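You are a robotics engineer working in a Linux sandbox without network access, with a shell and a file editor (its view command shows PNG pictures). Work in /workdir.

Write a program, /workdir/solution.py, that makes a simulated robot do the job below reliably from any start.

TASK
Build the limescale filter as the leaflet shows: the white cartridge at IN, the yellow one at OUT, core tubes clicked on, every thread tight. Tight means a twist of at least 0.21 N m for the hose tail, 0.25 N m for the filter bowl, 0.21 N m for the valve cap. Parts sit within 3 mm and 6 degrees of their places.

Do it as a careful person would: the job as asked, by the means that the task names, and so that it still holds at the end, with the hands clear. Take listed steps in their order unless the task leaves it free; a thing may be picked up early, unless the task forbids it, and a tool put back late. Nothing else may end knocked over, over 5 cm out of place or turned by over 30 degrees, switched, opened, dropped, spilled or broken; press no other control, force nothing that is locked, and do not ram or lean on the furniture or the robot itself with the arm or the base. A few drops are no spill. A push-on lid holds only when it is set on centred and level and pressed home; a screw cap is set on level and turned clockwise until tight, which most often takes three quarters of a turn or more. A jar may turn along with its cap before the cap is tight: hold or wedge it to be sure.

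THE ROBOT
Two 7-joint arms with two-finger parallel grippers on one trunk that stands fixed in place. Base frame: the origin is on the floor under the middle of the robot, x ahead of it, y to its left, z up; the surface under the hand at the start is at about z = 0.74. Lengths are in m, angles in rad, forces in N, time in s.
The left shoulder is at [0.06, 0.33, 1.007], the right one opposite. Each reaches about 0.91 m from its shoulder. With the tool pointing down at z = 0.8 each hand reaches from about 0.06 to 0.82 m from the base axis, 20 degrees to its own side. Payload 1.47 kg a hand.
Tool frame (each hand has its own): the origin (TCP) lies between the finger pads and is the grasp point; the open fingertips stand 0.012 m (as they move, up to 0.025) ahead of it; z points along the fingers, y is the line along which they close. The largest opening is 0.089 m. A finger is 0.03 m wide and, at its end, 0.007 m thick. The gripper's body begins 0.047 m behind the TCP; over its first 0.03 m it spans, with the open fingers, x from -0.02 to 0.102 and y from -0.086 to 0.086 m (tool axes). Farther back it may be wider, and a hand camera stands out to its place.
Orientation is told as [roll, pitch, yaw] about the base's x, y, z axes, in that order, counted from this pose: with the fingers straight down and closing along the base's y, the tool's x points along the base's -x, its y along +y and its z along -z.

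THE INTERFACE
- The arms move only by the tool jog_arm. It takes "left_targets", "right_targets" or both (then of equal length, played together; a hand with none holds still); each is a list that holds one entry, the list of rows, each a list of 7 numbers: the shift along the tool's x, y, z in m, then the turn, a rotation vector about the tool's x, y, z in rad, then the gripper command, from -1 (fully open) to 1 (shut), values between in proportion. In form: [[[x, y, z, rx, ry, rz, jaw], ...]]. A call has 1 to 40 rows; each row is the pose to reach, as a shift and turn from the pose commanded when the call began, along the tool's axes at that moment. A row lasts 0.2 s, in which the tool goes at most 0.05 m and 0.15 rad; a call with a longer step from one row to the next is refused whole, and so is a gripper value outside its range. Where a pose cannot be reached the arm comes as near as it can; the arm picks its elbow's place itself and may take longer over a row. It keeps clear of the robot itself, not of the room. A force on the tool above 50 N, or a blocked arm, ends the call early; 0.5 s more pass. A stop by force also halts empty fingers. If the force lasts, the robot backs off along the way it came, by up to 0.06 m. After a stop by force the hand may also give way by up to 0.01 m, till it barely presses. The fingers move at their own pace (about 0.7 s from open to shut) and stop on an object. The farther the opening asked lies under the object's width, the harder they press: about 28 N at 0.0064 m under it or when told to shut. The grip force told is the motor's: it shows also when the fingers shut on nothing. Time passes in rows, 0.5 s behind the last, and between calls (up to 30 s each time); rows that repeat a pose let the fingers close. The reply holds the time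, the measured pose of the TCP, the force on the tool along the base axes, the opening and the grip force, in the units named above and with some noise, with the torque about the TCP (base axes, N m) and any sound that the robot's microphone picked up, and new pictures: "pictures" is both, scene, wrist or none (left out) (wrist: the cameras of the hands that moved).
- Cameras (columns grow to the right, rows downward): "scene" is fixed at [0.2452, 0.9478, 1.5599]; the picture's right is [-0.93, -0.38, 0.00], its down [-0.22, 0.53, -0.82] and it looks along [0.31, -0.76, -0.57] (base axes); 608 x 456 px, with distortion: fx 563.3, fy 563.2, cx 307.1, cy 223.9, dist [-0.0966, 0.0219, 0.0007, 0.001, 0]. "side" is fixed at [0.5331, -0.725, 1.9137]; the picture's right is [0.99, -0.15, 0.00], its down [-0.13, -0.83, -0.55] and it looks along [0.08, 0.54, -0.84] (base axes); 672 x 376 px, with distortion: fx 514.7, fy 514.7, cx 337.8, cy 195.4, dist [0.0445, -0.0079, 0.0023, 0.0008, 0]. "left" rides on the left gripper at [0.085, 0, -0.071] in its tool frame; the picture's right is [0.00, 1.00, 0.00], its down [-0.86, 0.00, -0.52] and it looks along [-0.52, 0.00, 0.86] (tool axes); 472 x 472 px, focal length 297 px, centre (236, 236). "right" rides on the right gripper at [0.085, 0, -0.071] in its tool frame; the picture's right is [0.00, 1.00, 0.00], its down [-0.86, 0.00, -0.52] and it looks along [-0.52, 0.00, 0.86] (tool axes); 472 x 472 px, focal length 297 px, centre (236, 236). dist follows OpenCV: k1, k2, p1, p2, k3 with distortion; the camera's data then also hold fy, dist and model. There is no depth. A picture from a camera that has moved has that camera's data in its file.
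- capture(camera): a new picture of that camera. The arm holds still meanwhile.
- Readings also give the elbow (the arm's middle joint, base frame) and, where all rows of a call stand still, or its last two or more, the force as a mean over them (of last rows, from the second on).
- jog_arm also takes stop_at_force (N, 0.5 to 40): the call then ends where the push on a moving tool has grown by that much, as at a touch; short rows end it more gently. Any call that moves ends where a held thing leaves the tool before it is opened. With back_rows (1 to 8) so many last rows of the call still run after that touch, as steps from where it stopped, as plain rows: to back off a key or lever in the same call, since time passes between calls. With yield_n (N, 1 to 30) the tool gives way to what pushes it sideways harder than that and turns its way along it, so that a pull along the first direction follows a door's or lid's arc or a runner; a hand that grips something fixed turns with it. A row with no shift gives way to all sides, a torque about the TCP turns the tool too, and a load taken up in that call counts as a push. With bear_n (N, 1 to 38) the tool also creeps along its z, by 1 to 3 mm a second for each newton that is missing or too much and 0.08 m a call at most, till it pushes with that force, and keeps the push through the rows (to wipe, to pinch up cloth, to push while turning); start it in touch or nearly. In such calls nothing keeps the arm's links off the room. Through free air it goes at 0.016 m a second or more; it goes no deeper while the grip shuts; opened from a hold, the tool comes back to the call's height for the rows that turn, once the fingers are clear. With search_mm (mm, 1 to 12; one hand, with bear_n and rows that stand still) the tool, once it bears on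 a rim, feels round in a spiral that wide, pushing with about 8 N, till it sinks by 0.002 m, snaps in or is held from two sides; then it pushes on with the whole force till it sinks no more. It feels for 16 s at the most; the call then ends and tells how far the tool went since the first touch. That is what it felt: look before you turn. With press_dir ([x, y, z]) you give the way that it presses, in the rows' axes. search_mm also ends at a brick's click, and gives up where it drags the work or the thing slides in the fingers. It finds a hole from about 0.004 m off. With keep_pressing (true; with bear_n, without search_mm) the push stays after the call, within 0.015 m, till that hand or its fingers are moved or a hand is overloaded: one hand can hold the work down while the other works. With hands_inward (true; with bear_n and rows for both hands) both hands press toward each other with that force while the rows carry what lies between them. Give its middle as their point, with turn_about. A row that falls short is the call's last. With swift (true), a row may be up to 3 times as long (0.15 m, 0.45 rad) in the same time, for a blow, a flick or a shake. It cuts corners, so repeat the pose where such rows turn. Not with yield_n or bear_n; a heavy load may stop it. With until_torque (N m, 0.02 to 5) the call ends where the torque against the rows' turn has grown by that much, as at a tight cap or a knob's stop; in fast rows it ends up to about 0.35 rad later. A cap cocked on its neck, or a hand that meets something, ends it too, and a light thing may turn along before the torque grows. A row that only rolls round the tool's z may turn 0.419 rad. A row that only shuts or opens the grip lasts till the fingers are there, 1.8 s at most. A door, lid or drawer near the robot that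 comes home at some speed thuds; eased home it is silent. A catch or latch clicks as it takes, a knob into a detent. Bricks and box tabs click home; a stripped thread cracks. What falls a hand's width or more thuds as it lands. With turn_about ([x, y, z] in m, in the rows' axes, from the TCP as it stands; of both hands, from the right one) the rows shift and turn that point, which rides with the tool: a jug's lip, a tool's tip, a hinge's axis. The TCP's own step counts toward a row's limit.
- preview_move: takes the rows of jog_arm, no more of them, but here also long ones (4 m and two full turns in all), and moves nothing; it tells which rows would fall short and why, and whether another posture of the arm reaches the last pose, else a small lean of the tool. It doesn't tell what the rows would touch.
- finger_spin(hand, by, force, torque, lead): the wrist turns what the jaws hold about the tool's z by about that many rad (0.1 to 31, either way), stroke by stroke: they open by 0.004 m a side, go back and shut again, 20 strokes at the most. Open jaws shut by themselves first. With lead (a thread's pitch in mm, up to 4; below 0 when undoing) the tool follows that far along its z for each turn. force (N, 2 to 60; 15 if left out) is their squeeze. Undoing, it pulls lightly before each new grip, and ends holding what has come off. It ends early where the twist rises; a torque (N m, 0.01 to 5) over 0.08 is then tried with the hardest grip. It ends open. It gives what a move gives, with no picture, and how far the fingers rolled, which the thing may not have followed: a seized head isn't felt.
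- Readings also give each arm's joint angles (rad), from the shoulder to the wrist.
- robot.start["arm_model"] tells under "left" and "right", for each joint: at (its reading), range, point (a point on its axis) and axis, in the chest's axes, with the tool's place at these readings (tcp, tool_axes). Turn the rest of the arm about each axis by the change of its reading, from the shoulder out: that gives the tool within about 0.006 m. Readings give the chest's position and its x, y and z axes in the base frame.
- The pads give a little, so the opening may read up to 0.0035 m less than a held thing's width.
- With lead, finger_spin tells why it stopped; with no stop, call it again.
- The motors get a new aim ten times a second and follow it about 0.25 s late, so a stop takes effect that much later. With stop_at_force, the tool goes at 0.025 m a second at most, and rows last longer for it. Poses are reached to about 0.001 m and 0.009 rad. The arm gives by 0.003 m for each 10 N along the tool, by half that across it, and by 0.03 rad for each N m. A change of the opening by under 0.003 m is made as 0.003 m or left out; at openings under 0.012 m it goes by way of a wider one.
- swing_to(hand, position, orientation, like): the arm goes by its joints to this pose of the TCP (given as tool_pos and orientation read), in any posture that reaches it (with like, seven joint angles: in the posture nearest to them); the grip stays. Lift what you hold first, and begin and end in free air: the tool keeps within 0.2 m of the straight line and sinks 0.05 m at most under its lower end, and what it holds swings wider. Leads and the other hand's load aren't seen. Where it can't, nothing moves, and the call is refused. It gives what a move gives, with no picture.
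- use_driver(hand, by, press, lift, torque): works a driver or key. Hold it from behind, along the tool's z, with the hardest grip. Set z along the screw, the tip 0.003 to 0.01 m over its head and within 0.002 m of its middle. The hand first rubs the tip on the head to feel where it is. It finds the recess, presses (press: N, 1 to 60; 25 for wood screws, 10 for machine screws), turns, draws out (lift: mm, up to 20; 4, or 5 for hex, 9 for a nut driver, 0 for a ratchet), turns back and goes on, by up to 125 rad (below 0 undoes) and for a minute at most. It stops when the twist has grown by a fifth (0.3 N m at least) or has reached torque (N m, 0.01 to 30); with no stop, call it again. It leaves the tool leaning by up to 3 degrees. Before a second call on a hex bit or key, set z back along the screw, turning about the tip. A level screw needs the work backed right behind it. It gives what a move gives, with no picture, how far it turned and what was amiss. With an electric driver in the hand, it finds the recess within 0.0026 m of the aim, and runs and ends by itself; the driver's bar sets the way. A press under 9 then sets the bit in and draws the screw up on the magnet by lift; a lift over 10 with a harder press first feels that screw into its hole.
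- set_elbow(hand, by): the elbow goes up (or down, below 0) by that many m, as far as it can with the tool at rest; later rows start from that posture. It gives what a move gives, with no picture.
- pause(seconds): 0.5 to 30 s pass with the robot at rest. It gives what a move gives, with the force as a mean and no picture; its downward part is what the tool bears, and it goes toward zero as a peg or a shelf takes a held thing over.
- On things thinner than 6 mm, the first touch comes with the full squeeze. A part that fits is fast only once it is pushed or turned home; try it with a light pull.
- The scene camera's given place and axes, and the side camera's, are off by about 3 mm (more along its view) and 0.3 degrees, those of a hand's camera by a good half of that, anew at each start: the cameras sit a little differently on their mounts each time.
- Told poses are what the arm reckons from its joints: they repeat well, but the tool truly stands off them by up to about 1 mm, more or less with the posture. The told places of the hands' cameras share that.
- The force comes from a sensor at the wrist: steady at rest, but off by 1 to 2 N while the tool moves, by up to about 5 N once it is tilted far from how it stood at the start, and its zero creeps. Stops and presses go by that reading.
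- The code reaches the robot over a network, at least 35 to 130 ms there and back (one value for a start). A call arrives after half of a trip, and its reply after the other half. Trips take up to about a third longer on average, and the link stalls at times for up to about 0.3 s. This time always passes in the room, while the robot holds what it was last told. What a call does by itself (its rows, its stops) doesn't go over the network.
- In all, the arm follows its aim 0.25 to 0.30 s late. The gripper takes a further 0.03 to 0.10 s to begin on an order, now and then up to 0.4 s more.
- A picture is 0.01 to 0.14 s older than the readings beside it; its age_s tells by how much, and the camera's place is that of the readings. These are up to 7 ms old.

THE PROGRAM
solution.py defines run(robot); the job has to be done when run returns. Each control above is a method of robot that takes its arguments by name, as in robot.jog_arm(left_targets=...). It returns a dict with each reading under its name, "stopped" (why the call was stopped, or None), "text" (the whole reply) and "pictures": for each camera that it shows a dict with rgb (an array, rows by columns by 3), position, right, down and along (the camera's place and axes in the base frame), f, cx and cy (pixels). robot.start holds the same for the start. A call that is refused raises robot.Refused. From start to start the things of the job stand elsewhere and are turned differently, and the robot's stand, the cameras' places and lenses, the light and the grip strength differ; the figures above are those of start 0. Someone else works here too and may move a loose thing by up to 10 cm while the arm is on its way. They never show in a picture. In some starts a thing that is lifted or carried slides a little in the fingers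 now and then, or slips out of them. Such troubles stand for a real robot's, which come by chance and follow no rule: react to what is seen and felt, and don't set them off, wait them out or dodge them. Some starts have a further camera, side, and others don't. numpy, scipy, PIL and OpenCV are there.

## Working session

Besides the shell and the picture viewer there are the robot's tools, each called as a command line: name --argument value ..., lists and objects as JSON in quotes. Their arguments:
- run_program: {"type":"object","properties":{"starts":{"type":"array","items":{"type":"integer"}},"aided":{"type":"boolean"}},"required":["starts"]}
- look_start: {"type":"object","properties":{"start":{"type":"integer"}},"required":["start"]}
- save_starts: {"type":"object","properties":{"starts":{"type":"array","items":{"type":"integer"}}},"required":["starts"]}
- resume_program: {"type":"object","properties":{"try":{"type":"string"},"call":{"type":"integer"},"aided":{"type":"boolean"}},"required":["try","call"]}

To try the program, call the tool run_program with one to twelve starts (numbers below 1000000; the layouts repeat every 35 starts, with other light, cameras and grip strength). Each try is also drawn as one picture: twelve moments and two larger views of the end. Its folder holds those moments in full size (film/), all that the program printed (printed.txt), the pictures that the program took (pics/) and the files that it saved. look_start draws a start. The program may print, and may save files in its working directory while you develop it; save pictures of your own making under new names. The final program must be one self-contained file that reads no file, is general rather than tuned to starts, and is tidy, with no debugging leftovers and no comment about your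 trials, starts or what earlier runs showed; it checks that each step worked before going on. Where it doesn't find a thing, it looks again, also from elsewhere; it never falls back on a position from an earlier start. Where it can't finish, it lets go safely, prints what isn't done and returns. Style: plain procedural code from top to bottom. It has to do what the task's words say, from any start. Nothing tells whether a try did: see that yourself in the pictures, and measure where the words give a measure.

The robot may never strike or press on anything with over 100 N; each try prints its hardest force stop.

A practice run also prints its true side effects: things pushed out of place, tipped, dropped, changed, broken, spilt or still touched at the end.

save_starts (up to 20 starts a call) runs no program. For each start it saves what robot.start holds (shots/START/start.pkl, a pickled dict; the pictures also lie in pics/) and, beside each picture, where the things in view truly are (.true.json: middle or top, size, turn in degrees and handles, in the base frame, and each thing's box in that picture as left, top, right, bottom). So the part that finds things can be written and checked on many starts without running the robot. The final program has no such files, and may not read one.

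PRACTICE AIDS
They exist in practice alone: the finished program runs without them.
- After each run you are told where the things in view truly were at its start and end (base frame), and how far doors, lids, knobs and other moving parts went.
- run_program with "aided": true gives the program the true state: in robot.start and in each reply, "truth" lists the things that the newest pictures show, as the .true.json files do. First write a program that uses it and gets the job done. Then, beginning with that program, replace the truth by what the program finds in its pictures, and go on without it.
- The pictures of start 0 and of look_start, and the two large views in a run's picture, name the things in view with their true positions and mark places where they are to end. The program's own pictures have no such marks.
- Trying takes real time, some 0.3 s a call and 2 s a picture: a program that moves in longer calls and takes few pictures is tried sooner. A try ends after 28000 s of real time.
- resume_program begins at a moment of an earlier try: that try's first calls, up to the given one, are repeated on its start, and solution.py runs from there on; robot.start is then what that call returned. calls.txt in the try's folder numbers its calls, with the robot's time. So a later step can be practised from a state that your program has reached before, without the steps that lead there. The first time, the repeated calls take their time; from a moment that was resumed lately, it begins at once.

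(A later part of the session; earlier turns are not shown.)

```bash
cd /workdir && cat src/a_head.py src/b_see.py
```

```text
"""Builds the limescale filter as its leaflet shows.

The hand cameras find the head and the parts by colour and outline. Parts that lie, lean or are out of
reach are first stood up on the bare table. Then each is set on the head in the leaflet's order, and
each step is checked by sight and by feel. Units are m, rad, N and N m, in the robot's base frame.
"""
from collections import namedtuple
from functools import cache
from itertools import product
from types import SimpleNamespace

import cv2
import numpy as np
from scipy import ndimage
from scipy.spatial.transform import Rotation

# ---------------------------------------------------------------- the work

TABLE, MAT, BLOCK = 0.740, 0.747, 0.781  # heights of the table, the mat and the head's top
STICKS = 0.008  # the gaskets lie ready on sticks of this height

# Each part as stacked cylinders: radius, bottom, top, colour. The first one is the easiest to see.
SHAPE = {
    'valve': [(0.0059, 0, 0.024, 'red')],
    'strainer': [(0.008, 0.018, 0.023, 'warm'), (0.0077, 0, 0.018, 'grey')],
    'cap': [(0.014, 0, 0.025, 'white')],
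    'tail': [(0.0156, 0, 0.0244, 'warm'), (0.0059, 0.0244, 0.049, 'warm')],
    'gasket': [(0.028, 0, 0.004, 'red')],
    'tube': [(0.007, 0, 0.075, 'white')],
    'white cartridge': [(0.0173, 0, 0.064, 'white')],
    'yellow cartridge': [(0.0173, 0, 0.064, 'warm')],
    'ring': [(0.020, 0, 0.012, 'green')],
    'bowl': [(0.026, 0.014, 0.079, 'glass'), (0.0275, 0, 0.014, 'blue')],
}
# The radius of the opening at the foot and at the top.
BORES = {'cap': (0.0105, 0), 'tail': (0.0128, 0.004), 'gasket': (0.02245, 0.02245), 'tube': (0.0035, 0),
         'white cartridge': (0.0073, 0.0073), 'yellow cartridge': (0.0073, 0.0073), 'ring': (0.00745, 0.00745)}
EITHER_WAY_UP = ('valve', 'gasket', 'white cartridge', 'yellow cartridge', 'ring')
LENGTH = {kind: max(solid[2] for solid in shape) for kind, shape in SHAPE.items()}
RADIUS = {kind: max(solid[0] for solid in shape) for kind, shape in SHAPE.items()}

# The head's sockets, with x from IN to OUT: x, y, outer radius, inner radius, height of the rim.
SOCKET = {
    'IN port': (-0.1176, 0, 0.0124, 0.00824, 0.792),
    'OUT port': (0.1176, 0, 0.0124, 0.00824, 0.792),
    'valve port': (0, -0.0298, 0.01025, 0.00635, 0.792),
    'IN neck': (-0.0519, 0, 0.0218, 0.018, 0.7965),
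    'OUT neck': (0.0519, 0, 0.0218, 0.018, 0.7965),
}
BLOCK_SIDES = (-0.137, 0.137, -0.0455, 0.0375)
PLATE_SIDES = (-0.145, 0.145, -0.058, 0.050)

# How each part is fitted.
#   grip: the radius at which the pads hold it, and from where to where along it
#   tips: how high the fingertips are above its foot in the straight grip
#   gates: the heights at which its foot has to be lined up on the way down
#   stop, seat: the height of its foot where it first comes to rest, and in the end
#   rights_itself: the lean from which it safely drops onto its foot
Fitting = namedtuple('Fitting', 'grip tips gates stop seat rights_itself')
FITTING = {
    'valve': Fitting((0.0059, 0.001, 0.023), 0.014, [0.792], BLOCK, BLOCK, 0.21),
    'strainer': Fitting((0.008, 0.001, 0.023), 0.014, [0.792], BLOCK, BLOCK, 0.28),
    'cap': Fitting((0.014, 0.001, 0.024), 0.007, [0.805], 0.7875, 0.782, 0.35),
    'tail': Fitting((0.0156, 0.001, 0.024), 0.007, [0.804], 0.7875, 0.782, 0.42),
    'gasket': Fitting(None, 0.0012, [0.800], 0.7965, BLOCK, 0),
    'tube': Fitting((0.007, 0.002, 0.073), 0.045, [0.7935], 0.7825, BLOCK, 0),
    'white cartridge': Fitting((0.0173, 0.002, 0.062), 0.036, [0.856], BLOCK, BLOCK, 0.07),
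    'yellow cartridge': Fitting((0.0173, 0.002, 0.062), 0.036, [0.856], BLOCK, BLOCK, 0.07),
    'ring': Fitting((0.020, 0.001, 0.011), 0.002, [0.856], 0.845, 0.845, 0.35),
    'bowl': Fitting((0.026, 0.018, 0.076), 0.045, [0.857, 0.7965], 0.794, 0.785, 0.14),
}

# Threads: the pitch in mm, and the twist that the task calls tight.
THREAD = {'cap': (1.8, 0.21), 'tail': (1.8, 0.21), 'bowl': (3.0, 0.25)}

# The leaflet's steps.
STEPS = [
    ('valve', 'valve port'), ('strainer', 'IN port'), ('strainer', 'OUT port'),
    ('cap', 'valve port'), ('tail', 'IN port'), ('tail', 'OUT port'),
    ('gasket', 'IN neck'), ('gasket', 'OUT neck'), ('tube', 'IN neck'), ('tube', 'OUT neck'),
    ('white cartridge', 'IN neck'), ('yellow cartridge', 'OUT neck'),
    ('ring', 'IN neck'), ('ring', 'OUT neck'), ('bowl', 'IN neck'), ('bowl', 'OUT neck'),
]

# ---------------------------------------------------------------- the robot

SIDE = {'left': 1, 'right': -1}
WIDEST = 0.089
CAMERA = np.array([0.085, 0, -0.071])  # in the tool frame
UP = np.array([0.0, 0.0, 1.0])
FINGERS_DOWN = np.diag([-1.0, 1.0, -1.0])

# The top view in which things are searched for and the way is planned: corner, cell size, cells.
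CORNER, CELL, GRID = np.array([0.2, -0.62]), 0.002, (380, 680)

# What the program knows: the robot's last reply, its cameras, and where things are.
now = SimpleNamespace()


class Trouble(Exception):
    """A step did not go as it should."""


# ---------------------------------------------------------------- geometry


def unit(vector):
    return vector / (np.linalg.norm(vector, axis=-1, keepdims=True) + 1e-12)


def turn(rotation_vector):
    return cv2.Rodrigues(np.asarray(rotation_vector, float))[0]


def ramp(value, low, high):
    return np.clip((value - low) / (high - low), 0, 1)


def direction(yaw, tilt):
    return np.array([np.cos(yaw) * np.sin(tilt), np.sin(yaw) * np.sin(tilt), np.cos(tilt)])


def tilt_of(axis):
    return float(np.arccos(np.clip(axis[2], -1, 1)))


def across(axis):
    """Two unit vectors square to the axis and to each other; the first is level."""
    x, y, z = axis
    level = np.hypot(x, y)
    c, s = (x / level, y / level) if level > 1e-6 else (1.0, 0.0)
    return np.array([[-s, c, 0.0], [-z * c, -z * s, level]])


def spokes(count):
    angles = np.arange(count) * 2 * np.pi / count
    return np.column_stack([np.cos(angles), np.sin(angles)])


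SPOKES = spokes(16)


def new_part(kind, middle, axis=UP):
    """A part by its middle and the direction from its foot to its top."""
    return SimpleNamespace(kind=kind, middle=np.array(middle, float), axis=unit(np.array(axis, float)))


def foot_of(part):
    return part.middle - part.axis * LENGTH[part.kind] / 2


def rims(part):
    """The points of both rims of each of the part's cylinders."""
    around, foot = SPOKES @ across(part.axis), foot_of(part)
    return np.array([np.vstack([foot + low * part.axis + radius * around, foot + high * part.axis + radius * around])
                     for radius, low, high, _ in SHAPE[part.kind]])


def on_head(points, head):
    """Takes points from the head's own frame to the base frame. A head is x, y and yaw."""
    return np.asarray(points, float) @ turn(head[2] * UP).T + [head[0], head[1], 0]


def spot_of(socket, head):
    """The point on the floor under a socket."""
    return on_head([*SOCKET[socket][:2], 0], head)


def box(xs, ys, zs):
    return np.array(list(product(xs, ys, zs)), float)


def head_solids(head):
    """The head as convex solids, each a set of points."""
    solids = [box(PLATE_SIDES[:2], PLATE_SIDES[2:], [MAT, MAT + 0.002]),
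              box(BLOCK_SIDES[:2], BLOCK_SIDES[2:], [MAT, BLOCK])]
    for x, y, radius, _, top in SOCKET.values():
        solids.append(np.array([[x + radius * c, y + radius * s, z] for c, s in SPOKES for z in (BLOCK, top)]))
    return [on_head(solid, head) for solid in solids]


def tip_length(gap):
    """How far the fingertips stand ahead of the TCP: they swing forward as they close."""
    return np.sqrt(0.055 ** 2 - (gap / 2 - 0.009) ** 2) - 0.030


def finger_solids(gap):
    """Both fingers and their links in the tool frame, as convex solids."""
    tip, pad = tip_length(gap), gap / 2
    finger = np.vstack([box([-0.0145, 0.0145], [pad, pad + 0.007], [tip, tip - 0.040]),
                        box([-0.009, 0.009], [pad + 0.014], [tip - 0.010, tip - 0.040])])
    link = np.vstack([box([-0.014, 0.014], [pad, pad + 0.021], [tip - 0.038]),
                      box([-0.014, 0.014], [0.012, max(pad + 0.042, 0.062)], [-0.060])])
    return [solid * [1, side, 1] for solid in (finger, link) for side in (1, -1)]


# ---------------------------------------------------------------- pictures


def aim(view, error):
    """Sets the camera's place and axes from the told ones and the error of its mount."""
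    eye, axes = view.told
    view.eye, view.axes = eye + axes @ error[:3], axes @ turn(error[3:])


def project(view, points):
    local = (points - view.eye) @ view.axes
    return view.centre + view.focal * local[..., :2] / np.maximum(local[..., 2:], 0.005)


def fill(image, pixels, value):
    """Paints the convex hull of these pixel positions."""
    corners = np.round(np.clip(pixels, -3000, 3000) * 8).astype(np.int32)
    cv2.fillConvexPoly(image, cv2.convexHull(corners), value, cv2.LINE_8, 3)


def covered(view, solids, margin):
    """The pixels that these solids cover, and those within the margin."""
    image = np.zeros(view.image.shape[:2], np.uint8)
    for solid in solids:
        if ((solid - view.eye) @ view.axes[:, 2]).max() > 0.01:
            fill(image, project(view, solid), 1)
    return cv2.dilate(image, np.ones((2 * margin + 1,) * 2, np.uint8)) > 0


def colours(rgb, hand, clear):
    """For each colour of the job, how much each pixel has it, from 0 to 1."""
    image = cv2.GaussianBlur(rgb.astype(np.float32) / 255, (0, 0), 0.8)
    red, green, blue = cv2.split(image)
    table = (green > 1.03 * red) & (green > 1.1 * blue) & (green < 1.5 * blue) & (green > 0.25)
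    if table.sum() > 15000:
        seen = np.median(image[table][::20], axis=0)
        now.balance[hand] = (np.array([0.78, 1.0, 0.81]) * seen[1] / seen).astype(np.float32)
    image = image * (1 + (now.balance[hand] - 1) * ramp(green, 1.0, 0.6)[..., None]) + 0.02  # highlights stay white
    hue, saturation, value = cv2.split(cv2.cvtColor(image, cv2.COLOR_RGB2HSV))
    hue = (hue + 40) % 360 - 40

    def hued(low, high, soft):
        return ramp(hue, low - soft, low + soft) * ramp(hue, high + soft, high - soft)

    leafy = hued(85, 165, 10) * ramp(saturation, 0.08, 0.15)
    plain = ramp(saturation, 0.36, 0.24) * (1 - leafy)
    # Brightness counts against that of the mat nearby; the table is about twice as bright.
    least = image.min(axis=2)
    level, ground = (least / (1 + 0.8 * leafy))[4::8, 4::8], (clear & (saturation < 0.35))[4::8, 4::8]
    level = np.where(ground, level, np.percentile(level[ground], 40) if ground.any() else 0.3)
    level = cv2.blur(ndimage.percentile_filter(level, 35, 15).astype(np.float32), (5, 5))
    gain = least / cv2.resize(np.clip(level, 0.17, 0.42), least.shape[::-1])
    lit = value * (cv2.blur(leafy, (121, 121)) + 0.1) / (cv2.blur(leafy * value, (121, 121)) + 0.05)
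    warm = hued(16, 66, 5) * ramp(saturation, 0.22, 0.42) * ramp(value, 0.08, 0.14)
    glint = ramp(value, 0.95, 1.0) * (1 - leafy) * ramp(cv2.blur(warm, (25, 25)), 0.04, 0.12)
    tint = {
        'red': hued(-22, 14, 4) * ramp(saturation, 0.3, 0.5) * ramp(value, 0.08, 0.14),
        'warm': np.maximum(warm, 0.8 * glint),
        'green': leafy * np.maximum(ramp(saturation, 0.27, 0.36) * ramp(lit, 0.7, 0.9), ramp(lit, 1.15, 1.3)),
        'blue': hued(200, 245, 6) * ramp(saturation, 0.38, 0.52),
        'glass': np.maximum(hued(170, 240, 10) * ramp(saturation, 0.07, 0.14), 0.6 * plain * ramp(gain, 1.5, 2)),
        'white': plain * ramp(gain, 1.15, 1.7),
        'grey': plain * np.maximum(ramp(gain, 1.1, 1.4), ramp(cv2.blur(leafy, (31, 31)), 0.2, 0.4)),
        'mat': plain * ramp(gain, 1.6, 1.3),
        'table': leafy,
        'any': np.ones_like(gain),
    }
    return {name: np.asarray(share, np.float32) for name, share in tint.items()}


def make_view(hand, picture, position, rotation, gap):
    """A hand camera's picture with its geometry, its colours and the pixels that the fingers leave clear."""
    left, _, right = np.linalg.svd(np.column_stack([picture['right'], picture['down'], picture['along']]))
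    view = SimpleNamespace(hand=hand, told=(np.array(picture['position']), left @ right), focal=picture['f'],
                           centre=np.array([picture['cx'], picture['cy']]) - 0.5, tool=(position, rotation),
                           image=cv2.GaussianBlur(picture['rgb'].astype(np.float32), (0, 0), 0.6))
    aim(view, now.mount_error[hand])
    view.clear = ~covered(view, [position + solid @ rotation.T for solid in finger_solids(gap)], 3)
    view.clear[-22:] = False
    view.tint = colours(picture['rgb'], hand, view.clear)
    view.free = view.clear.astype(np.float32)
    return view


def hide(views, solids):
    """Leaves out of the views what these solids cover."""
    for view in views:
        view.free = (view.clear & ~covered(view, solids, 2)).astype(np.float32)


def from_above(views, colour, height):
    """The share of the views that show the colour at each cell of the grid at this height."""
    total, count = np.zeros(GRID, np.float32), np.zeros(GRID, np.float32)
    for view in views:
        lens = np.array([[view.focal, 0, view.centre[0]], [0, view.focal, view.centre[1]], [0, 0, 1]])
        plane = np.column_stack([[0, CELL, 0], [CELL, 0, 0], np.append(CORNER, height) - view.eye])
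        for target, image in (total, view.tint[colour] * view.free), (count, view.free):
            target += cv2.warpPerspective(image, lens @ view.axes.T @ plane, GRID[::-1],
                                          flags=cv2.INTER_LINEAR | cv2.WARP_INVERSE_MAP)
    return total / np.maximum(count, 0.5)


def cells_of(points):
    """Row and column of the grid under each point."""
    cells = np.round((np.asarray(points)[..., :2] - CORNER) / CELL).astype(int)
    return np.clip(cells[..., 0], 0, GRID[0] - 1), np.clip(cells[..., 1], 0, GRID[1] - 1)


def fill_grid(grid, points, value):
    fill(grid, ((points[:, :2] - CORNER) / CELL)[:, ::-1], value)


def disc(radius):
    size = int(round(radius / CELL))
    return cv2.getStructuringElement(cv2.MORPH_ELLIPSE, (2 * size + 1,) * 2)


def climb(score, start, steps, halvings):
    """Pattern search for the values with the best score."""
    best, steps = np.array(start, float), np.array(steps, float)
    top = score(best)
    for _ in range(halvings):
        for _ in range(6):
            before = top
            for index, sign in product(np.flatnonzero(steps), (1, -1)):
                trial = best.copy()
                trial[index] += sign * steps[index]
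                value = score(trial)
                if value > top:
                    best, top = trial, value
            if top < before + 0.003:
                break
        steps = steps / 2
    return best, top


# ---------------------------------------------------------------- fitting outlines to edges


def nearest_edges(view, pixels, normals, reach):
    """Along each normal, the offset in pixels of the likeliest edge, and how clear it is."""
    offsets = np.arange(-reach - 1, reach + 1.01, 0.5)
< truncated lines 339-516 >
.../ CELL)
    middle = CORNER + CELL * np.array(np.unravel_index(mass.argmax(), GRID))
    found = [climb(score, [*middle, yaw], [0.016, 0.016, 0.16], 5) for yaw in np.arange(12) * np.pi / 6]
    head, value = max(found, key=lambda result: result[1])
    return head if value > 0.6 else None


# ---------------------------------------------------------------- finding the parts


def to_patch(view, middle, points):
    """Where points show in a patch of the picture around the middle, in mm at the middle's distance."""
    return (project(view, points) - project(view, middle)) * ((middle - view.eye) @ view.axes[:, 2]) / view.focal * 1000


def patch(view, middle, half, image):
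    """The part of an image that lies within so many mm around the middle."""
    scale = view.focal / max((middle - view.eye) @ view.axes[:, 2], 0.01) / 1000
    corner = project(view, middle) - scale * half
    return cv2.warpAffine(image, np.array([[scale, 0, corner[0]], [0, scale, corner[1]]]), (2 * half + 1,) * 2,
                          flags=cv2.INTER_LINEAR | cv2.WARP_INVERSE_MAP)


def patch_size(kind):
    return int(1150 * np.hypot(RADIUS[kind], LENGTH[kind] / 2)) + 6


def stencils(part, view):
    """In a patch around the part: the pixels of each of its cylinders, and a band around them all."""
    shape, half, foot = SHAPE[part.kind], patch_size(part.kind), foot_of(part)
    label, height = np.zeros((2 * half + 1,) * 2, np.uint8), (view.eye - foot) @ part.axis
    pixels = to_patch(view, part.middle, rims(part)) + half
    for index in sorted(range(len(shape)), key=lambda i: -abs(shape[i][1] + shape[i][2] - 2 * height)):
        fill(label, pixels[index], index + 1)
    bore = BORES.get(part.kind, (0, 0))[int(height > 0)]
    if bore and not 0 < height < LENGTH[part.kind]:
        hole = foot + part.axis * LENGTH[part.kind] * (height > 0) + bore * SPOKES @ across(part.axis)
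        fill(label, to_patch(view, part.middle, hole) + half, 0 if part.kind == 'gasket' else 9)
    band = (cv2.dilate(label, np.ones((9, 9), np.uint8)) > 0) & (label == 0)
    return [(label == index + 1).astype(np.float32) for index in range(len(shape))], band.astype(np.float32)


def likeness(part, views):
    """How well the part's colours fill its outline and stop there (1 at best), and in how many views."""
    half, total, count = patch_size(part.kind), 0.0, 0.0
    for view in views:
        insides, band = stencils(part, view)
        free, value, weights = patch(view, part.middle, half, view.free), 0.0, 1e-6
        for inside, (_, _, _, colour) in zip(insides, SHAPE[part.kind]):
            tint = patch(view, part.middle, half, view.tint[colour]) * free
            area = np.vdot(inside, free)
            weight = area ** 0.5 * (0.5 if colour == 'grey' else 1)
            value += weight * (np.vdot(inside, tint) / (area + 1) - np.vdot(band, tint) / (np.vdot(band, free) + 1))
            weights += weight
        share = (np.vdot(sum(insides), free) / (sum(insides).sum() + 1)) ** 2
        total, count = total + share * value / weights, count + share
    return float(total / (count + 0.05)), float(count)


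def views_of(part, views, count):
    """The nearest views that show the part."""
    nearest = sorted(views, key=lambda view: np.linalg.norm(view.eye - part.middle))
    return [view for view in nearest if is_free(view, project(view, rims(part)[0])).mean() > 0.6][:count]


def scan(poses, views, span):
    """Each pose shifted by up to span mm on the level to where it explains the most; the best come first."""
    kind, middle = poses[0].kind, poses[0].middle
    shifts = box(*[np.arange(-span, span + 1, 1 + span // 15) / 1000] * 2, [0])
    half, play = patch_size(kind), int(1.3 * span) + 16
    colours_of_kind = [solid[3] for solid in SHAPE[kind]]
    scores = np.zeros((len(poses), len(shifts)))
    for view in views:
        evidence = {colour: patch(view, middle, half + play, (view.tint[colour] - 0.4) * view.free)
                    for colour in colours_of_kind}
        for score, part in zip(scores, poses):
            insides, band = stencils(part, view)
            band *= 600 * RADIUS[kind] * LENGTH[kind] * 1000 / (band.sum() + 1) / len(insides)
            match = sum(cv2.matchTemplate(evidence[colour], inside - band, cv2.TM_CCORR) * (0.4 if colour == 'grey' else 1)
                        for inside, colour in zip(insides, colours_of_kind))
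            spots = (to_patch(view, middle, part.middle + shifts) + play).astype(np.float32)
            score += cv2.remap(match, spots[None], None, cv2.INTER_LINEAR, borderMode=cv2.BORDER_REPLICATE)[0]
    order = np.argsort(-scores.max(axis=1))
    return [new_part(kind, poses[i].middle + shifts[scores[i].argmax()], poses[i].axis) for i in order]


def floor_at(point):
    return float(now.floor[cells_of(point)])


def resting(kind, place, axis, raised=0):
    """A part that rests at this place in this attitude, so far above the floor."""
    part = new_part(kind, [place[0], place[1], 0], axis)
    points = rims(part).reshape(-1, 3)
    part.middle[2] = (now.floor[cells_of(points)] - points[:, 2]).max() + raised
    return part


def attitudes(kind):
    """The directions in which a part's axis may come to rest."""
    if kind in ('gasket', 'ring'):
        return [UP]
    ends = 1 if kind in EITHER_WAY_UP else 2
    tilts = [np.pi / 2] + [1.92] * (kind == 'tail')
    return [UP, -UP][:ends] + [direction(yaw, tilt) for yaw in np.arange(8 * ends) * np.pi / 8 for tilt in tilts]


def colour_match(kind, views, height):
    """For each cell, how well the views agree on the kind's first colour at this height, over about its width."""
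    radius, _, _, colour = SHAPE[kind][0]
    outer = disc(radius + 0.008).astype(np.float32)
    distance = CELL * np.hypot(*(np.indices(outer.shape) - len(outer) // 2))
    inner = ((distance <= radius) & (distance >= (kind == 'gasket') * 0.022)).astype(np.float32)
    kernel = inner / inner.sum() - 1.2 * (outer - inner) / (outer - inner).sum()
    return cv2.filter2D(from_above(views, colour, height) ** 1.5, -1, kernel) * now.area


def peaks(match, count):
    cells = np.argwhere((match == cv2.dilate(match, disc(0.022))) & (match > 0.04))
    return sorted(map(tuple, cells), key=lambda cell: -match[cell])[:count]


def resting_seeds(kind, views, count):
    """Places where such a part may stand or lie on the floor."""
    radius, low, high, _ = SHAPE[kind][0]
    base = (TABLE + MAT) / 2
    heights = [0.014] if kind == 'gasket' else [0.8 * low + 0.2 * high, high]
    standing = np.mean([colour_match(kind, views, base + height) for height in heights], axis=0)
    match = np.maximum(standing, colour_match(kind, views, base + min(radius, high)))
    return [CORNER + CELL * np.array(cell) for cell in peaks(match, count)]


def fallen_seeds(kind, views, count):
    """Points at any height where such a part may have come to rest."""
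    heights = np.arange(MAT, 0.83, 0.008)
    matches = np.array([colour_match(kind, views, height) for height in heights])
    return [np.append(CORNER + CELL * np.array(cell), heights[matches[:, cell[0], cell[1]].argmax()])
            for cell in peaks(matches.max(axis=0), count)]


def open_at_top(part, views):
    """Whether the pictures show the dark opening of a cap or tube at the end that is taken for its top."""
    bore, around, evidence = BORES[part.kind][0], SPOKES @ across(part.axis), 0.0
    for view, end in product(views, (-1, 1)):
        centre = part.middle + end * part.axis * LENGTH[part.kind] / 2
        facing = end * unit(view.eye - centre) @ part.axis
        pixels = project(view, centre + np.array([0.6 * bore * around, (bore + RADIUS[part.kind]) / 2 * around]))
        if facing > 0.3 and is_free(view, pixels[1]).all():
            inside, wall = cv2.remap(view.image, pixels.astype(np.float32), None, cv2.INTER_LINEAR).mean(axis=2)
            evidence += end * facing * (np.clip(1 - np.median(inside / (wall + 1)), 0, 0.5) - 0.2)
            now.ends = getattr(now, 'ends', []) + [(end, round(facing, 2), round(1 - np.median(inside / (wall + 1)), 2))]  #D
    return evidence > 0.03


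def sharpen(part, views, free=False):
    """The part fitted to the edges, and its merit by colour and edges together; a free part is not on the floor."""
    uneven = free or np.ptp(now.floor[cells_of(part.middle + 1.3 * (rims(part) - part.middle))]) > 0.001
    tilt = 0.1 if free or 0.7 < tilt_of(part.axis) < 2.5 or (uneven and part.kind == 'ring') else 0.002
    part, share = fit_part(part, views, [0.002, 0.002, 0.001 if uneven else 0.0002], [tilt] * 3)
    if part.kind in ('cap', 'tube') and open_at_top(part, views):
        part, share = fit_part(new_part(part.kind, part.middle, -part.axis), views, [0.001, 0.001, 0.0001], [0.002] * 3)
    return part, likeness(part, views)[0] + 0.5 * share - 0.1 * (part.axis[2] < -0.7)


def resting_pose(kind, place, views, span):
    """The likeliest pose of such a part on the floor within span mm of the place, and its merit."""
    views, guesses = views_of(resting(kind, place, UP), views, 5), [((resting(kind, place, UP), 0.0), 0)]
    for raised in (0, STICKS) if kind == 'gasket' else (0,):
        poses = scan([resting(kind, place, axis, raised) for axis in attitudes(kind)], views, span)[:4]
        if max(likeness(part, views)[0] for part in poses) > 0.15:
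            poses = scan([resting(kind, part.middle, part.axis, raised) for part in poses], views, 6)[:3]
            guesses += [(sharpen(part, views), bonus) for part, bonus in zip(poses, (0.08, 0.03, 0))]
    return max(guesses, key=lambda guess: guess[0][1] + guess[1])[0]


def fallen_pose(kind, point, views):
    """The likeliest pose of such a part near the point in any attitude, and its merit, a little less for that."""
    _, low, high, _ = SHAPE[kind][0]
    views, guesses = views_of(new_part(kind, point), views, 4), [(new_part(kind, point), 0.0)]
    axes = [direction(2 * np.pi * step / count, ring * np.pi / 6)
            for ring, count in enumerate([1, 6, 12, 16, 12, 6, 1][:4 if kind in EITHER_WAY_UP else 7])
            for step in range(count)]

    def moved(part, changes):
        return new_part(kind, part.middle + changes[:3], part.axis + changes[3:] @ across(part.axis))

    poses = [new_part(kind, point + (LENGTH[kind] - low - high) / 2 * axis, axis) for axis in axes]
    for part in scan(poses, views, 28)[:4]:
        if likeness(part, views)[0] > 0.1:
            changes, _ = climb(lambda changes: likeness(moved(part, changes), views)[0], np.zeros(5),
                               [0.005] * 3 + [0.2] * 2, 3)
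            seen, merit = sharpen(moved(part, changes), views, free=True)
            guesses.append((seen, merit - 0.1 - 30 * max(TABLE - 0.002 - rims(seen)[..., 2].min(), 0)))
    return max(guesses, key=lambda guess: guess[1])


def overlap(one, other):
    """Whether two parts would take up the same room."""
    spines = [part.middle + np.linspace(-1, 1, 7)[:, None] * max(LENGTH[part.kind] / 2 - RADIUS[part.kind], 0) * part.axis
              for part in (one, other)]
    distance = np.linalg.norm(spines[0][:, None] - spines[1], axis=2).min()
    return distance < max(RADIUS[one.kind], RADIUS[other.kind]) + 0.003


def solids_of(parts):
    return [solid for part in parts for solid in rims(part)]


def look_alikes(kind):
    """The pieces of the head that have colours like this kind's: its ports and the plate's rim, or all of it."""
    solids, (x0, x1, y0, y1) = head_solids(now.head), PLATE_SIDES
    strips = [box([x0, x1], [y0, BLOCK_SIDES[2]], [MAT]), box([x0, x1], [BLOCK_SIDES[3], y1], [MAT]),
              box([x0, BLOCK_SIDES[0]], [y0, y1], [MAT]), box([BLOCK_SIDES[1], x1], [y0, y1], [MAT])]
    return {'warm': solids[2:5], 'white': [on_head(strip, now.head) for strip in strips],
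            'glass': solids}.get(SHAPE[kind][0][3], [])


def doubt(part):
    """What speaks against a part here: that the place looked like it from the first, or else that it has toppled."""
    if now.first_views:
        return max(likeness(part, views_of(part, now.first_views, 4))[0] - 0.1, 0)
    return 0.25 * (LENGTH[part.kind] > 0.06 and part.kind != 'bowl' and tilt_of(part.axis) > 0.7)


def candidates(kind, views, known, count, fallen):
    """Poses and merits of so many things that may be parts of this kind, on the floor or fallen anywhere."""
    hide(views, head_solids(now.head) + solids_of(known))
    guesses = [resting_pose(kind, place, views, 28) for place in resting_seeds(kind, views, count)]
    if fallen:
        hide(views, look_alikes(kind) + solids_of(known))
        guesses += [fallen_pose(kind, point, views) for point in fallen_seeds(kind, views, count)]
    return [(part, merit - doubt(part)) for part, merit in guesses if merit > 0.5]


def search_parts(kinds, views, known, least, fallen):
    """Finds parts of the listed kinds, other than the known ones; the clear ones then make way for the rest."""
    missing, found = list(kinds), []
    for enough, count in (0.95, 2), (0.75, 4), (0.55, 8):
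        guesses = [guess for kind in sorted(set(missing)) if enough >= least
                   for guess in candidates(kind, views, known + found, count * missing.count(kind), fallen and count > 2)]
        for part, merit in sorted(guesses, key=lambda guess: -guess[1]):
            if merit > enough and part.kind in missing and not any(overlap(part, other) for other in known + found):
                missing.remove(part.kind)
                found.append(part)
                part.sure = merit > 0.8 and len(views_of(part, views, 2)) == 2
                part.merit = merit  #D
        now.candidates = getattr(now, 'candidates', []) + guesses  #D
    return found


def map_ground(views, solids):
    """Maps the bare table, the floor's height, where parts may be, and how high other things may rise."""
    hide(views, solids)
    table, mat = from_above(views, 'table', TABLE), from_above(views, 'mat', MAT)
    now.bare = cv2.morphologyEx((table > 0.4).astype(np.uint8), cv2.MORPH_OPEN, disc(0.006))
    top, board = np.zeros(GRID, np.uint8), np.zeros(GRID, np.uint8)
    fill(top, cv2.findNonZero(now.bare)[:, 0], 1)
    labels, _ = ndimage.label(cv2.morphologyEx(top * (mat > 0.5), cv2.MORPH_OPEN, disc(0.004)))
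    dark = labels == np.bincount(labels[labels > 0]).argmax()
    fill(board, cv2.boxPoints(cv2.minAreaRect(cv2.findNonZero(dark.astype(np.uint8)))), 1)
    board = cv2.dilate(board, disc(0.004))
    now.floor = np.where(board, MAT, TABLE)
    now.bare[board > 0] = 0
    ground = board | now.bare
    now.inland = CELL * ndimage.distance_transform_edt(top)
    now.area = cv2.erode(top, disc(0.012)) * cv2.morphologyEx(ground, cv2.MORPH_CLOSE, disc(0.07))
    other = top * (1 - ground) * (from_above(views, 'any', TABLE) > 0.5)
    other = cv2.dilate(cv2.morphologyEx(other, cv2.MORPH_OPEN, disc(0.024)), disc(0.016)) * other
    now.clutter = 2.5 * CELL * ndimage.distance_transform_edt(1 - ground) * other
```

```bash
cd /workdir && sed -n 1,400p src/b_see.py | awk '/fitting outlines to edges/{f=1} f{print} /finding the parts/{exit}'
```

```text
# ---------------------------------------------------------------- fitting outlines to edges


def nearest_edges(view, pixels, normals, reach):
    """Along each normal, the offset in pixels of the likeliest edge, and how clear it is."""
    offsets = np.arange(-reach - 1, reach + 1.01, 0.5)
    spots = (pixels[:, None] + offsets[:, None] * normals[:, None]).astype(np.float32)
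    profile = cv2.remap(view.image, spots[..., 0], spots[..., 1], cv2.INTER_CUBIC, borderMode=cv2.BORDER_REPLICATE)
    slope, offsets = np.linalg.norm(profile[:, 2:] - profile[:, :-2], axis=2), offsets[2:-2]
    before, here, after = slope[:, :-2], slope[:, 1:-1], slope[:, 2:]
    merit = ((here >= before) & (here >= after)) * np.minimum(here, 60) * np.exp(-0.85 * (offsets / reach) ** 2)
    best = np.arange(len(pixels)), merit.argmax(axis=1)
    shift = 0.5 * (before - after)[best] / np.minimum((before - 2 * here + after)[best], -1e-6)
    return offsets[best[1]] + 0.5 * np.clip(shift, -1, 1), ramp(here[best], 3, 23) * (merit[best] > 0)


def is_free(view, pixels):
    rows, columns = view.free.shape
    column, row = np.round(np.clip(pixels, 0, [columns - 1, rows - 1])).astype(int).T
    return (view.free[row, column] > 0) & (pixels > 3).all(axis=1) & (pixels < [columns - 4, rows - 4]).all(axis=1)


def fit_edges(views, outline, spread, reaches):
    """The changes, each about as likely as its spread, that lay an outline on the pictures' edges.

    outline(changes, view) gives pixels, pixels a little further along the outline, and their weights.
    Also returns the share of the outline in view that has an edge on it.
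    """
    changes, spread = np.zeros(len(spread)), np.array(spread, float)
    for reach in reaches:
        gaps, slopes, weights, expected = [], [], [], 1e-6
        for view in views:
            pixels, further, weight = outline(changes, view)
            weight = weight * is_free(view, pixels)
            used = weight > 0
            if not used.any():
                continue
            normals = unit(further - pixels)[used, ::-1] * [1, -1]
            gap, clearness = nearest_edges(view, pixels[used], normals, reach)
            moves = [(outline(changes + step, view)[0] - pixels)[used] for step in np.diag(spread * 1e-3)]
            slopes.append((np.array(moves) * normals).sum(axis=2).T / 1e-3)
            gaps.append(gap)
            weights.append(weight[used] * clearness)
            expected += weight.sum()
        if not gaps:
            return changes, 0.0
        gaps, slopes, weights = np.concatenate(gaps), np.vstack(slopes), np.concatenate(weights)
        step = np.zeros(len(spread))
        for _ in range(6):
            trust = weights / (1 + ((slopes @ step - gaps) / (0.25 * reach + 0.1)) ** 2)
            step = np.linalg.solve((slopes.T * trust) @ slopes + np.eye(len(spread)),
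                                   (slopes.T * trust) @ gaps - changes / spread)
        changes = changes + step * spread
    return changes, float(weights[np.abs(slopes @ step - gaps) < 0.8].sum() / expected)


@cache
def circle(centre, radius, count=32):
    """Points of a level circle and its direction at each."""
    around = np.column_stack([spokes(count), np.zeros(count)])
    return np.array(centre) + radius * around, around[:, [1, 0, 2]] * [-1, 1, 0]


def line(start, end, count):
    start, end = np.array(start), np.array(end)
    return start + np.linspace(0.08, 0.92, count)[:, None] * (end - start), np.tile(unit(end - start), (count, 1))


def part_outline(part, view):
    """The part's rims and sides in the picture, with no weight where the part itself hides them."""
    foot, shape = foot_of(part), SHAPE[part.kind]
    height = (view.eye - foot) @ part.axis
    toward = view.eye - foot - height * part.axis
    distance = np.linalg.norm(toward) + 1e-9
    frame = np.array([toward / distance, np.cross(part.axis, toward / distance), part.axis])
    pieces = []
    for radius, low, high, colour in shape:
        chamfer, rounding = min(0.0005, (high - low) / 8), 0.0015 * (colour == 'glass')
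        x = min(radius / distance, 1) * radius
        y = np.sqrt(radius ** 2 - x ** 2)
        pieces += [circle((0, 0, low + chamfer), radius), circle((0, 0, high - chamfer), radius - rounding)]
        pieces += [line([x, side * y, low], [x, side * y, high], int((high - low) / 0.002) + 1) for side in (1, -1)]
    pieces += [circle((0, 0, z), bore) for z, bore in zip((0, LENGTH[part.kind]), BORES.get(part.kind, ())) if bore]
    points, along = (np.vstack(column) for column in zip(*pieces))
    rays, seen = np.array([distance, 0, height]) - points, np.ones(len(points))
    for radius, low, high, _ in shape:
        a, b = (rays[:, :2] ** 2).sum(axis=1) + 1e-12, (points[:, :2] * rays[:, :2]).sum(axis=1)
        square = b * b - a * ((points[:, :2] ** 2).sum(axis=1) - (radius - 2e-4) ** 2)
        root = np.sqrt(np.maximum(square, 0))
        ends = (np.array([[low + 6e-4], [high - 6e-4]]) - points[:, 2]) / (rays[:, 2] + 1e-12)
        enter = np.maximum(np.maximum((-b - root) / a, ends.min(axis=0)), 0)
        seen[(square > 0) & (enter < np.minimum((root - b) / a, ends.max(axis=0)))] = 0
    points = foot + points @ frame
    return project(view, points), project(view, points + 1e-4 * along @ frame), seen


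def fit_part(part, views, shift_spread, tilt_spread, reaches=(4, 3, 2, 1.5), frame=np.eye(3)):
    """The part, shifted and turned along the frame's axes onto the pictures' edges, and the share that fits."""
    def moved(changes):
        return new_part(part.kind, part.middle + frame @ changes[:3], turn(frame @ changes[3:]) @ part.axis)

    changes, share = fit_edges(views, lambda changes, view: part_outline(moved(changes), view),
                               [*shift_spread, *tilt_spread], reaches)
    return moved(changes), share


# ---------------------------------------------------------------- finding the head


def head_edges():
    """The head's rims and top edges in its own frame: points and directions."""
    pieces = []
    for name, (x, y, outer, inner, top) in SOCKET.items():
        pieces += [circle((x, y, top), outer), circle((x, y, top), inner)]
        if 'neck' in name:
            pieces.append(circle((x, y, 0.791), 0.00316, 12))
    x0, x1, y0, y1 = BLOCK_SIDES
    corners = [[x0, y0], [x1, y0], [x1, y1], [x0, y1], [x0, y0]]
    for start, end, count in zip(corners, corners[1:], (30, 10, 30, 10)):
        pieces.append(line([*start, BLOCK - 0.0024], [*end, BLOCK - 0.0024], count))
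    return [np.vstack(column) for column in zip(*pieces)]


HEAD_POINTS, HEAD_ALONG = head_edges()


def head_outline(head, view, socket=None):
    """The head's edges in the picture; with a socket, those near it count the most."""
    distance = np.linalg.norm(HEAD_POINTS[:, :2] - SOCKET[socket][:2], axis=1) if socket else np.zeros(len(HEAD_POINTS))
    return (project(view, on_head(HEAD_POINTS, head)), project(view, on_head(HEAD_POINTS + 1e-4 * HEAD_ALONG, head)),
            1 / (1 + (distance / 0.04) ** 2))


def fit_head(head, views, spread, reaches, socket=None):
    """The head laid on the pictures' edges, and the share of its outline that fits."""
    changes, share = fit_edges(views, lambda changes, view: head_outline(head + changes, view, socket),
                               [spread, spread, 6 * spread], reaches)
    return head + changes, share


def finger_outline(view):
    """The ends and the far edges of the wide open fingers' pads in the picture."""
    (point, axes), tip, far = view.tool, tip_length(WIDEST) - 0.0003, -0.0148
    pieces = [line([far, pad, tip], end, 10) for pad in (WIDEST / 2, -WIDEST / 2)
              for end in ([0.012, pad, tip], [far, pad, tip - 0.025])]
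    points, along = (np.vstack(column) @ axes.T for column in zip(*pieces))
    return project(view, point + points), project(view, point + points + 1e-4 * along), np.full(len(points), 0.3)


def fit_mount(head, views):
    """Learns from the head and the open fingers how one hand's camera sits on its mount; returns the head."""
    def outline(changes, view):
        aim(view, changes[4:])
        if view.free.all():
            return finger_outline(view)
        view.eye = view.eye + changes[3] * UP  # the hand's told height is a little off, too
        return head_outline(head + changes[:3], view)

    unmasked = [SimpleNamespace(**{**vars(view), 'free': np.ones_like(view.free)}) for view in views]
    changes, _ = fit_edges(views + unmasked, outline, [0.003, 0.003, 0.02, 0.001] + [0.002] * 3 + [0.003] * 3,
                           (8, 6, 5, 4, 3, 3, 2, 2, 1.5))
    now.sag = changes[3]  #D
    for view in views:
        now.mount_error[view.hand] = changes[4:]
        aim(view, changes[4:])
    return fit_head(head + changes[:3], views, 0.001, (2,))


def search_head(views):
    """The blue block with brass ports; the valve port, off its middle line, tells IN from OUT."""
    hide(views, [])
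    blue, brass = from_above(views, 'blue', BLOCK), from_above(views, 'warm', 0.790)
    brass = cv2.blur(brass, (9, 9))
    x0, x1, y0, y1 = BLOCK_SIDES
    inside = box(np.linspace(x0 + 0.004, x1 - 0.004, 24), np.linspace(y0 + 0.004, y1 - 0.004, 8), [0])
    outside = np.vstack([box(np.linspace(x0, x1, 24), [y0 - 0.02, y1 + 0.02], [0]),
                         box([x0 - 0.015, x1 + 0.015], np.linspace(y0, y1, 8), [0])])
    ports = [[x, y, 0] for name, (x, y, *_) in SOCKET.items() if 'port' in name]

    def score(head):
        return (blue[cells_of(on_head(inside, head))].mean() - blue[cells_of(on_head(outside, head))].mean()
                + brass[cells_of(on_head(ports, head))].mean())

    mass = cv2.GaussianBlur(blue, (0, 0), 0.05 / CELL)
    middle = CORNER + CELL * np.array(np.unravel_index(mass.argmax(), GRID))
    found = [climb(score, [*middle, yaw], [0.016, 0.016, 0.16], 5) for yaw in np.arange(12) * np.pi / 6]
    head, value = max(found, key=lambda result: result[1])
    return head if value > 0.6 else None


# ---------------------------------------------------------------- finding the parts
```

```bash
cd /workdir && cat src/c_move.py
```

```text
# ---------------------------------------------------------------- moving the arms


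def command(name, **arguments):
    try:
        now.reply = getattr(now.robot, name)(**arguments)
    except now.robot.Refused as refusal:
        raise Trouble(f'{name} was refused: {refusal}') from refusal
    return now.reply


def reading(hand, name):
    return np.array(now.reply[f'{hand}_{name}'], float)


def pose(hand):
    """The TCP's place and the tool's axes."""
    return reading(hand, 'tool_pos'), Rotation.from_euler('xyz', reading(hand, 'orientation')).as_matrix() @ FINGERS_DOWN


def shoulder(hand):
    return np.array([0.06, 0.33 * SIDE[hand], 1.007])


def bearing(hand, point):
    """The direction from the shoulder to the point, seen from above."""
    offset = point - shoulder(hand)
    return np.arctan2(offset[..., 1], offset[..., 0])


def tool_axes(yaw, lean=(0, 0)):
    """The tool with its fingers down, turned by yaw and then leant about a level axis."""
    return turn([*lean, 0]) @ turn(yaw * UP) @ FINGERS_DOWN


def yaw_and_lean(axes):
    lean = unit(np.cross(axes[:, 2], UP)) * tilt_of(-axes[:, 2])
    level = turn(-lean) @ axes @ FINGERS_DOWN
    return np.arctan2(level[1, 0], level[0, 0]), lean[:2]


def winding(hand, point, yaw):
    """How far the last joint is wound from its stop, where the camera faces the shoulder."""
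    return (SIDE[hand] * (yaw - bearing(hand, point))) % (2 * np.pi)


def wound(hand, point, amount):
    """The upright tool at this point with its last joint wound by that much."""
    return np.array(point, float), tool_axes(bearing(hand, np.array(point)) + SIDE[hand] * amount)


def wrist(hand, points, axes):
    """Where the forearm ends when the TCP is at these points."""
    flange = points - 0.247 * axes[:, 2]
    back = (shoulder(hand) - flange) * [1, 1, 0]
    return flange + 0.076 * unit(back - (back @ axes[:, 2])[..., None] * axes[:, 2])


def spare_reach(hand, points, axes=FINGERS_DOWN):
    return 0.649 - np.linalg.norm(wrist(hand, points, axes) - shoulder(hand), axis=-1)


def wrist_bend(hand, points, axes):
    """How far the fingers point inward of the forearm's line, from 1 down to 0, where the wrist may flip over."""
    arm = wrist(hand, points, axes) - shoulder(hand)
    span, upper, lower = np.linalg.norm(arm, axis=-1), 0.298, 0.351
    slope = np.arcsin(-arm[..., 2] / span) - 0.22
    slope += np.arccos(np.clip((lower ** 2 + span ** 2 - upper ** 2) / (2 * lower * span), -1, 1))
    return -np.sin(slope) * (unit(arm * [1, 1, 0]) @ axes[:, 2]) - np.cos(slope) * axes[2, 2]


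def rows_for(hand, poses):
    """The poses as shifts and turns from the tool's present pose, with the gripper's command."""
    point, axes = pose(hand)
    jaw = float(np.clip(1 - 2 * now.opening[hand] / WIDEST, -1, 1))
    return [[*map(float, axes.T @ (to_point - point)), *map(float, Rotation.from_matrix(axes.T @ to_axes).as_rotvec()), jaw]
            for to_point, to_axes in poses]


def jog(rows, **options):
    """Plays each hand's rows; tells whether the call was stopped early."""
    stopped = command('jog_arm', **{f'{hand}_targets': [rows[hand]] for hand in rows}, **options)['stopped']
    if stopped and 'left the tool' in stopped:
        raise Trouble('the part slipped out of the fingers')
    return bool(stopped)


def between(start, goal, step=0.04, angle=0.125):
    """Poses on the straight line to the goal, a row apart."""
    rotation = Rotation.from_matrix(goal[1] @ start[1].T).as_rotvec()
    count = int(max(np.linalg.norm(goal[0] - start[0]) / step, np.linalg.norm(rotation) / angle)) + 1
    return [(start[0] + share * (goal[0] - start[0]), turn(share * rotation) @ start[1])
            for share in np.arange(1, count + 1) / count]


def follow(paths):
    """Takes each hand along its poses through free air."""
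    for first in range(0, max(map(len, paths.values())), 22):
        last = min(first + 22, max(map(len, paths.values())))
        pieces = {hand: [path[min(row, len(path) - 1)] for row in range(first, last)] for hand, path in paths.items()}
        if jog({hand: rows_for(hand, piece) for hand, piece in pieces.items()}):
            raise Trouble(f'the arm was stopped: {now.reply["stopped"]}')
        for hand, piece in pieces.items():
            if np.abs(rows_for(hand, piece[-1:])[0][:6] / np.repeat([0.006, 0.04], 3)).max() > 1:
                raise Trouble(f'the {hand} hand did not get where it was sent')


def shift(hand, offset, step=0.04):
    point, axes = pose(hand)
    follow({hand: between((point, axes), (point + offset, axes), step)})


def nudge(hand, error, tolerance):
    """Shifts the hand until the offset that error() gives is small on the level."""
    trace = [mm(error())]  #D
    for gain in 1, 0.7, 0.6, 0.5:
        if np.linalg.norm(error() * [1, 1, 0.3]) > tolerance:
            shift(hand, gain * error())
            trace.append(mm(error()))  #D
    log('   nudge', *trace) if len(trace) > 3 else None  #D


def feel(hand, offset, force):
    """Moves slowly by the offset; tells whether something stopped the hand."""
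    point, axes = pose(hand)
    step = max(0.003, np.linalg.norm(offset) / 20)
    return jog({hand: rows_for(hand, between((point, axes), (point + offset, axes), step))}, stop_at_force=force)


def stay(hand, rows, **options):
    return jog({hand: rows_for(hand, [pose(hand)] * rows)}, **options)


def set_opening(hand, opening):
    """Moves the fingers; returns the gap that they come to."""
    now.opening[hand] = min(opening, WIDEST)
    stay(hand, 2)
    return float(reading(hand, 'finger_gap'))


def look(hand):
    picture = now.robot.capture(camera=hand)['pictures'][hand]
    return make_view(hand, picture, *pose(hand), float(reading(hand, 'finger_gap')))


# ---------------------------------------------------------------- keeping clear


@cache
def hand_points(gap):
    """Points of the hand in the tool frame and the room that each needs under it; the fingertips come first."""
    tip, pad, wide = tip_length(max(gap - 0.016, 0.018)), gap / 2, [-0.0145, 0, 0.0145]
    finger = np.vstack([box(wide, [pad, pad + 0.007], [tip]), box([-0.009, 0.009], [pad + 0.014], [tip - 0.010])])
    link = np.vstack([box(wide[::2], [pad, pad + 0.014], [tip - 0.022]), box(wide, [pad, pad + 0.021], [tip - 0.038]),
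                      box(wide[::2], [pad + 0.031], [-0.040]), box(wide, [max(pad + 0.042, 0.062)], [-0.060])])
    sides = np.linspace(-0.053, 0.053, 6)
    body = [box([-0.022, 0, 0.022], sides, [-0.047]), box([-0.031, 0.031], sides, [-0.1]),
            box([-0.0375, 0.0375], sides, [-0.125, -0.15]), box([-0.058, -0.04], [-0.025, 0, 0.025], [-0.075, -0.115]),
            box([0.072, 0.088, 0.104], [-0.016, 0, 0.016], [-0.06]), box([0.106], [-0.016, 0.016], [-0.078, -0.095])]
    body += [np.column_stack([0.042 * spokes(10), np.full(10, -back)]) for back in (0.18, 0.21, 0.24, 0.27, 0.3)]
    points = np.vstack([finger, finger * [1, -1, 1], link, link * [1, -1, 1], *body])
    return points, np.where(np.arange(len(points)) < 2 * len(finger), 0.0012, 0.005)


def seated(kind, socket, head=None):
    """The part as it sits when it is fitted."""
    spot = spot_of(socket, now.head if head is None else head)
    return new_part(kind, spot + (FITTING[kind].seat + LENGTH[kind] / 2) * UP)


def surroundings(but=None):
    """The solids of the head and of all parts except one."""
    parts = [part for part in now.loose if part is not but] + [seated(*step) for step in now.fitted]
    return head_solids(now.head) + solids_of(parts)


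def height_map(but=None):
    """How high things rise over each cell of the grid."""
    heights = (now.floor + now.clutter).astype(np.float32)
    for solid in surroundings(but):
        top = np.zeros(GRID, np.float32)
        fill_grid(top, solid, float(solid[:, 2].max()))
        heights = np.maximum(heights, top)
    return heights


def clearance(heights, hand, points, axes, gap, load=None):
    """For the tool at each of these points: the least height of hand, wrist and load over what is below."""
    local, room = hand_points(round(gap, 3))
    if load is not None:
        local, room = np.vstack([local, load]), np.append(room, np.zeros(len(load)))
    body = points[..., None, :] + local @ axes.T
    joint = wrist(hand, points, axes)[..., None, :]
    forearm = joint + unit(shoulder(hand) - joint) * np.linspace(-0.03, 0.12, 6)[:, None]
    forearm = np.concatenate([forearm + offset for offset in box([-0.025, 0.025], [-0.025, 0.025], [-0.045])], axis=-2)
    return np.minimum((body[..., 2] - room - heights[cells_of(body)]).min(axis=-1),
                      (forearm[..., 2] - heights[cells_of(forearm)]).min(axis=-1))


def way(hand, start, goal):
    """Poses up, across and down to the goal, no higher than needed, without winding the wrist past its stop."""
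    (yaw, lean), (goal_yaw, goal_lean) = yaw_and_lean(start[1]), yaw_and_lean(goal[1])
    amount = winding(hand, start[0], yaw)
    amount += 2 * np.pi * np.round((reading(hand, 'joint angles')[6] + np.pi - amount) / (2 * np.pi))
    yaw, goal_yaw = (bearing(hand, point) + SIDE[hand] * value
                     for point, value in ((start[0], amount), (goal[0], winding(hand, goal[0], goal_yaw))))
    count = int(max(np.linalg.norm(goal[0] - start[0]) / 0.038,
                    np.hypot(goal_yaw - yaw, np.linalg.norm(goal_lean - lean)) / 0.115)) + 1
    poses = [(start[0] + share * (goal[0] - start[0]),
              tool_axes(yaw + share * (goal_yaw - yaw), lean + share * (goal_lean - lean)))
             for share in np.linspace(0, 1, 4 * count + 1)]
    heights = cv2.dilate(height_map(), disc(0.012))
    load = None if now.held[hand] is None else rims(now.held[hand]).reshape(-1, 3)
    gaps = float(reading(hand, 'finger_gap')), now.opening[hand] if load is None else 0.02
    needed = np.array([point[2] + max(0, 0.012 - min(clearance(heights, hand, point, axes, gap, load) for gap in gaps))
                       for point, axes in poses])
    if load is None and np.linalg.norm((goal[0] - start[0])[:2]) > 0.04:  # above any part, wherever it may stand by now
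        needed = np.maximum(needed, [min(0.865, point[2] + 3 * spare_reach(hand, point, axes)) for point, axes in poses])
    needed = ndimage.maximum_filter1d(needed, 9, mode='nearest')[::4]
    needed = np.minimum(np.maximum.accumulate(needed), np.maximum.accumulate(needed[::-1])[::-1])
    corners = [start] + [(np.append(point[:2], z), axes) for (point, axes), z in zip(poses[::4], needed)] + [goal]
    return [step for before, after in zip(corners, corners[1:]) for step in between(before, after, 0.045, 0.14)
            if np.abs(after[0] - before[0]).max() + np.abs(after[1] - before[1]).max() > 1e-4] or [goal]


def aloft(hand, heading):
    """A high pose in this direction from the shoulder, at which the upper arm leans a little forward."""
    return wound(hand, shoulder(hand) + 0.55 * direction(heading, np.pi / 2), 1.0)


def swing(hand, heading):
    """Swings the arm by its joints to its natural posture, high up in this direction."""
    point, axes = aloft(hand, heading)
    before = reading(hand, 'joint angles')  #D
    command('swing_to', hand=hand, position=point.tolist(), orientation=[0.0, 0.0, float(yaw_and_lean(axes)[0])],
            like=[-SIDE[hand] * float(heading), 0.3, 0, 1.6, 0, 1.25, 1.0 - np.pi])
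    log('   swing', hand, before.round(2), reading(hand, 'joint angles').round(2), extra(now.reply))  #D


def lift(hand, height):
    """Raises the hand to this height, as far as the arm will go."""
    point, axes = pose(hand)
    if point[2] < height - 0.01:
        jog({hand: rows_for(hand, between((point, axes), (np.append(point[:2], height), axes), 0.025))})


def straighten(hand):
    """Frees the arm from any posture."""
    for _ in range(3):
        lift(hand, 0.97)
    swing(hand, bearing(hand, pose(hand)[0]))


def mend_posture(hand):
    """Undoes a flipped wrist, and raises an elbow that is askew before it winds the shoulder up by half a turn."""
    _, lean, twist, _, roll, bend, _ = reading(hand, 'joint angles')
    if bend < 0 and abs(roll) > np.pi / 2:
        straighten(hand)
    elif lean < 0.2 and 0.65 < abs(twist) < 1.7:
        before = reading(hand, 'joint angles')  #D
        command('set_elbow', hand=hand, by=0.1)
        log('   elbow', hand, before.round(2), reading(hand, 'joint angles').round(2))  #D


def park(hand, unwind=False):
    """Takes the hand to its side, where its arm can swing back to a natural posture."""
    heading = 0.35 * SIDE[hand]
    if np.linalg.norm(pose(hand)[0] - aloft(hand, heading)[0]) > 0.02:
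        mend_posture(hand)
        follow({hand: way(hand, pose(hand), aloft(hand, heading))})
    if unwind or abs(reading(hand, 'joint angles')[2]) > 1.5:
        swing(hand, heading)


def limber_up(hand):
    """Gives the arm a posture from which it can go anywhere."""
    if abs(reading(hand, 'joint angles')[2]) >= 1.7:
        park(hand)
    mend_posture(hand)


def make_way_for(hand):
    park('left' if hand == 'right' else 'right')
    limber_up(hand)


def travel(hand, goal):
    make_way_for(hand)
    follow({hand: way(hand, pose(hand), goal)})


def preview(hand, goals):
    """What the arm says to the usual way to the first pose, and from there to the others."""
    path = way(hand, pose(hand), goals[0])
    poses = path[::-(len(path) // 14 + 1)][::-1] + goals[1:]
    try:
        return now.robot.preview_move(**{f'{hand}_targets': [rows_for(hand, poses)]})['text']
    except now.robot.Refused:
        return 'it would fall short'


def reachable(hand, goals):
    """Whether the arm gets to these poses, if need be after unwinding its shoulder."""
    make_way_for(hand)
    answer = preview(hand, goals)
    if 'joint 1' in answer and abs(reading(hand, 'joint angles')[2]) > 0.4:
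        park(hand, unwind=True)
        answer = preview(hand, goals)
    return 'fall short' not in answer
```

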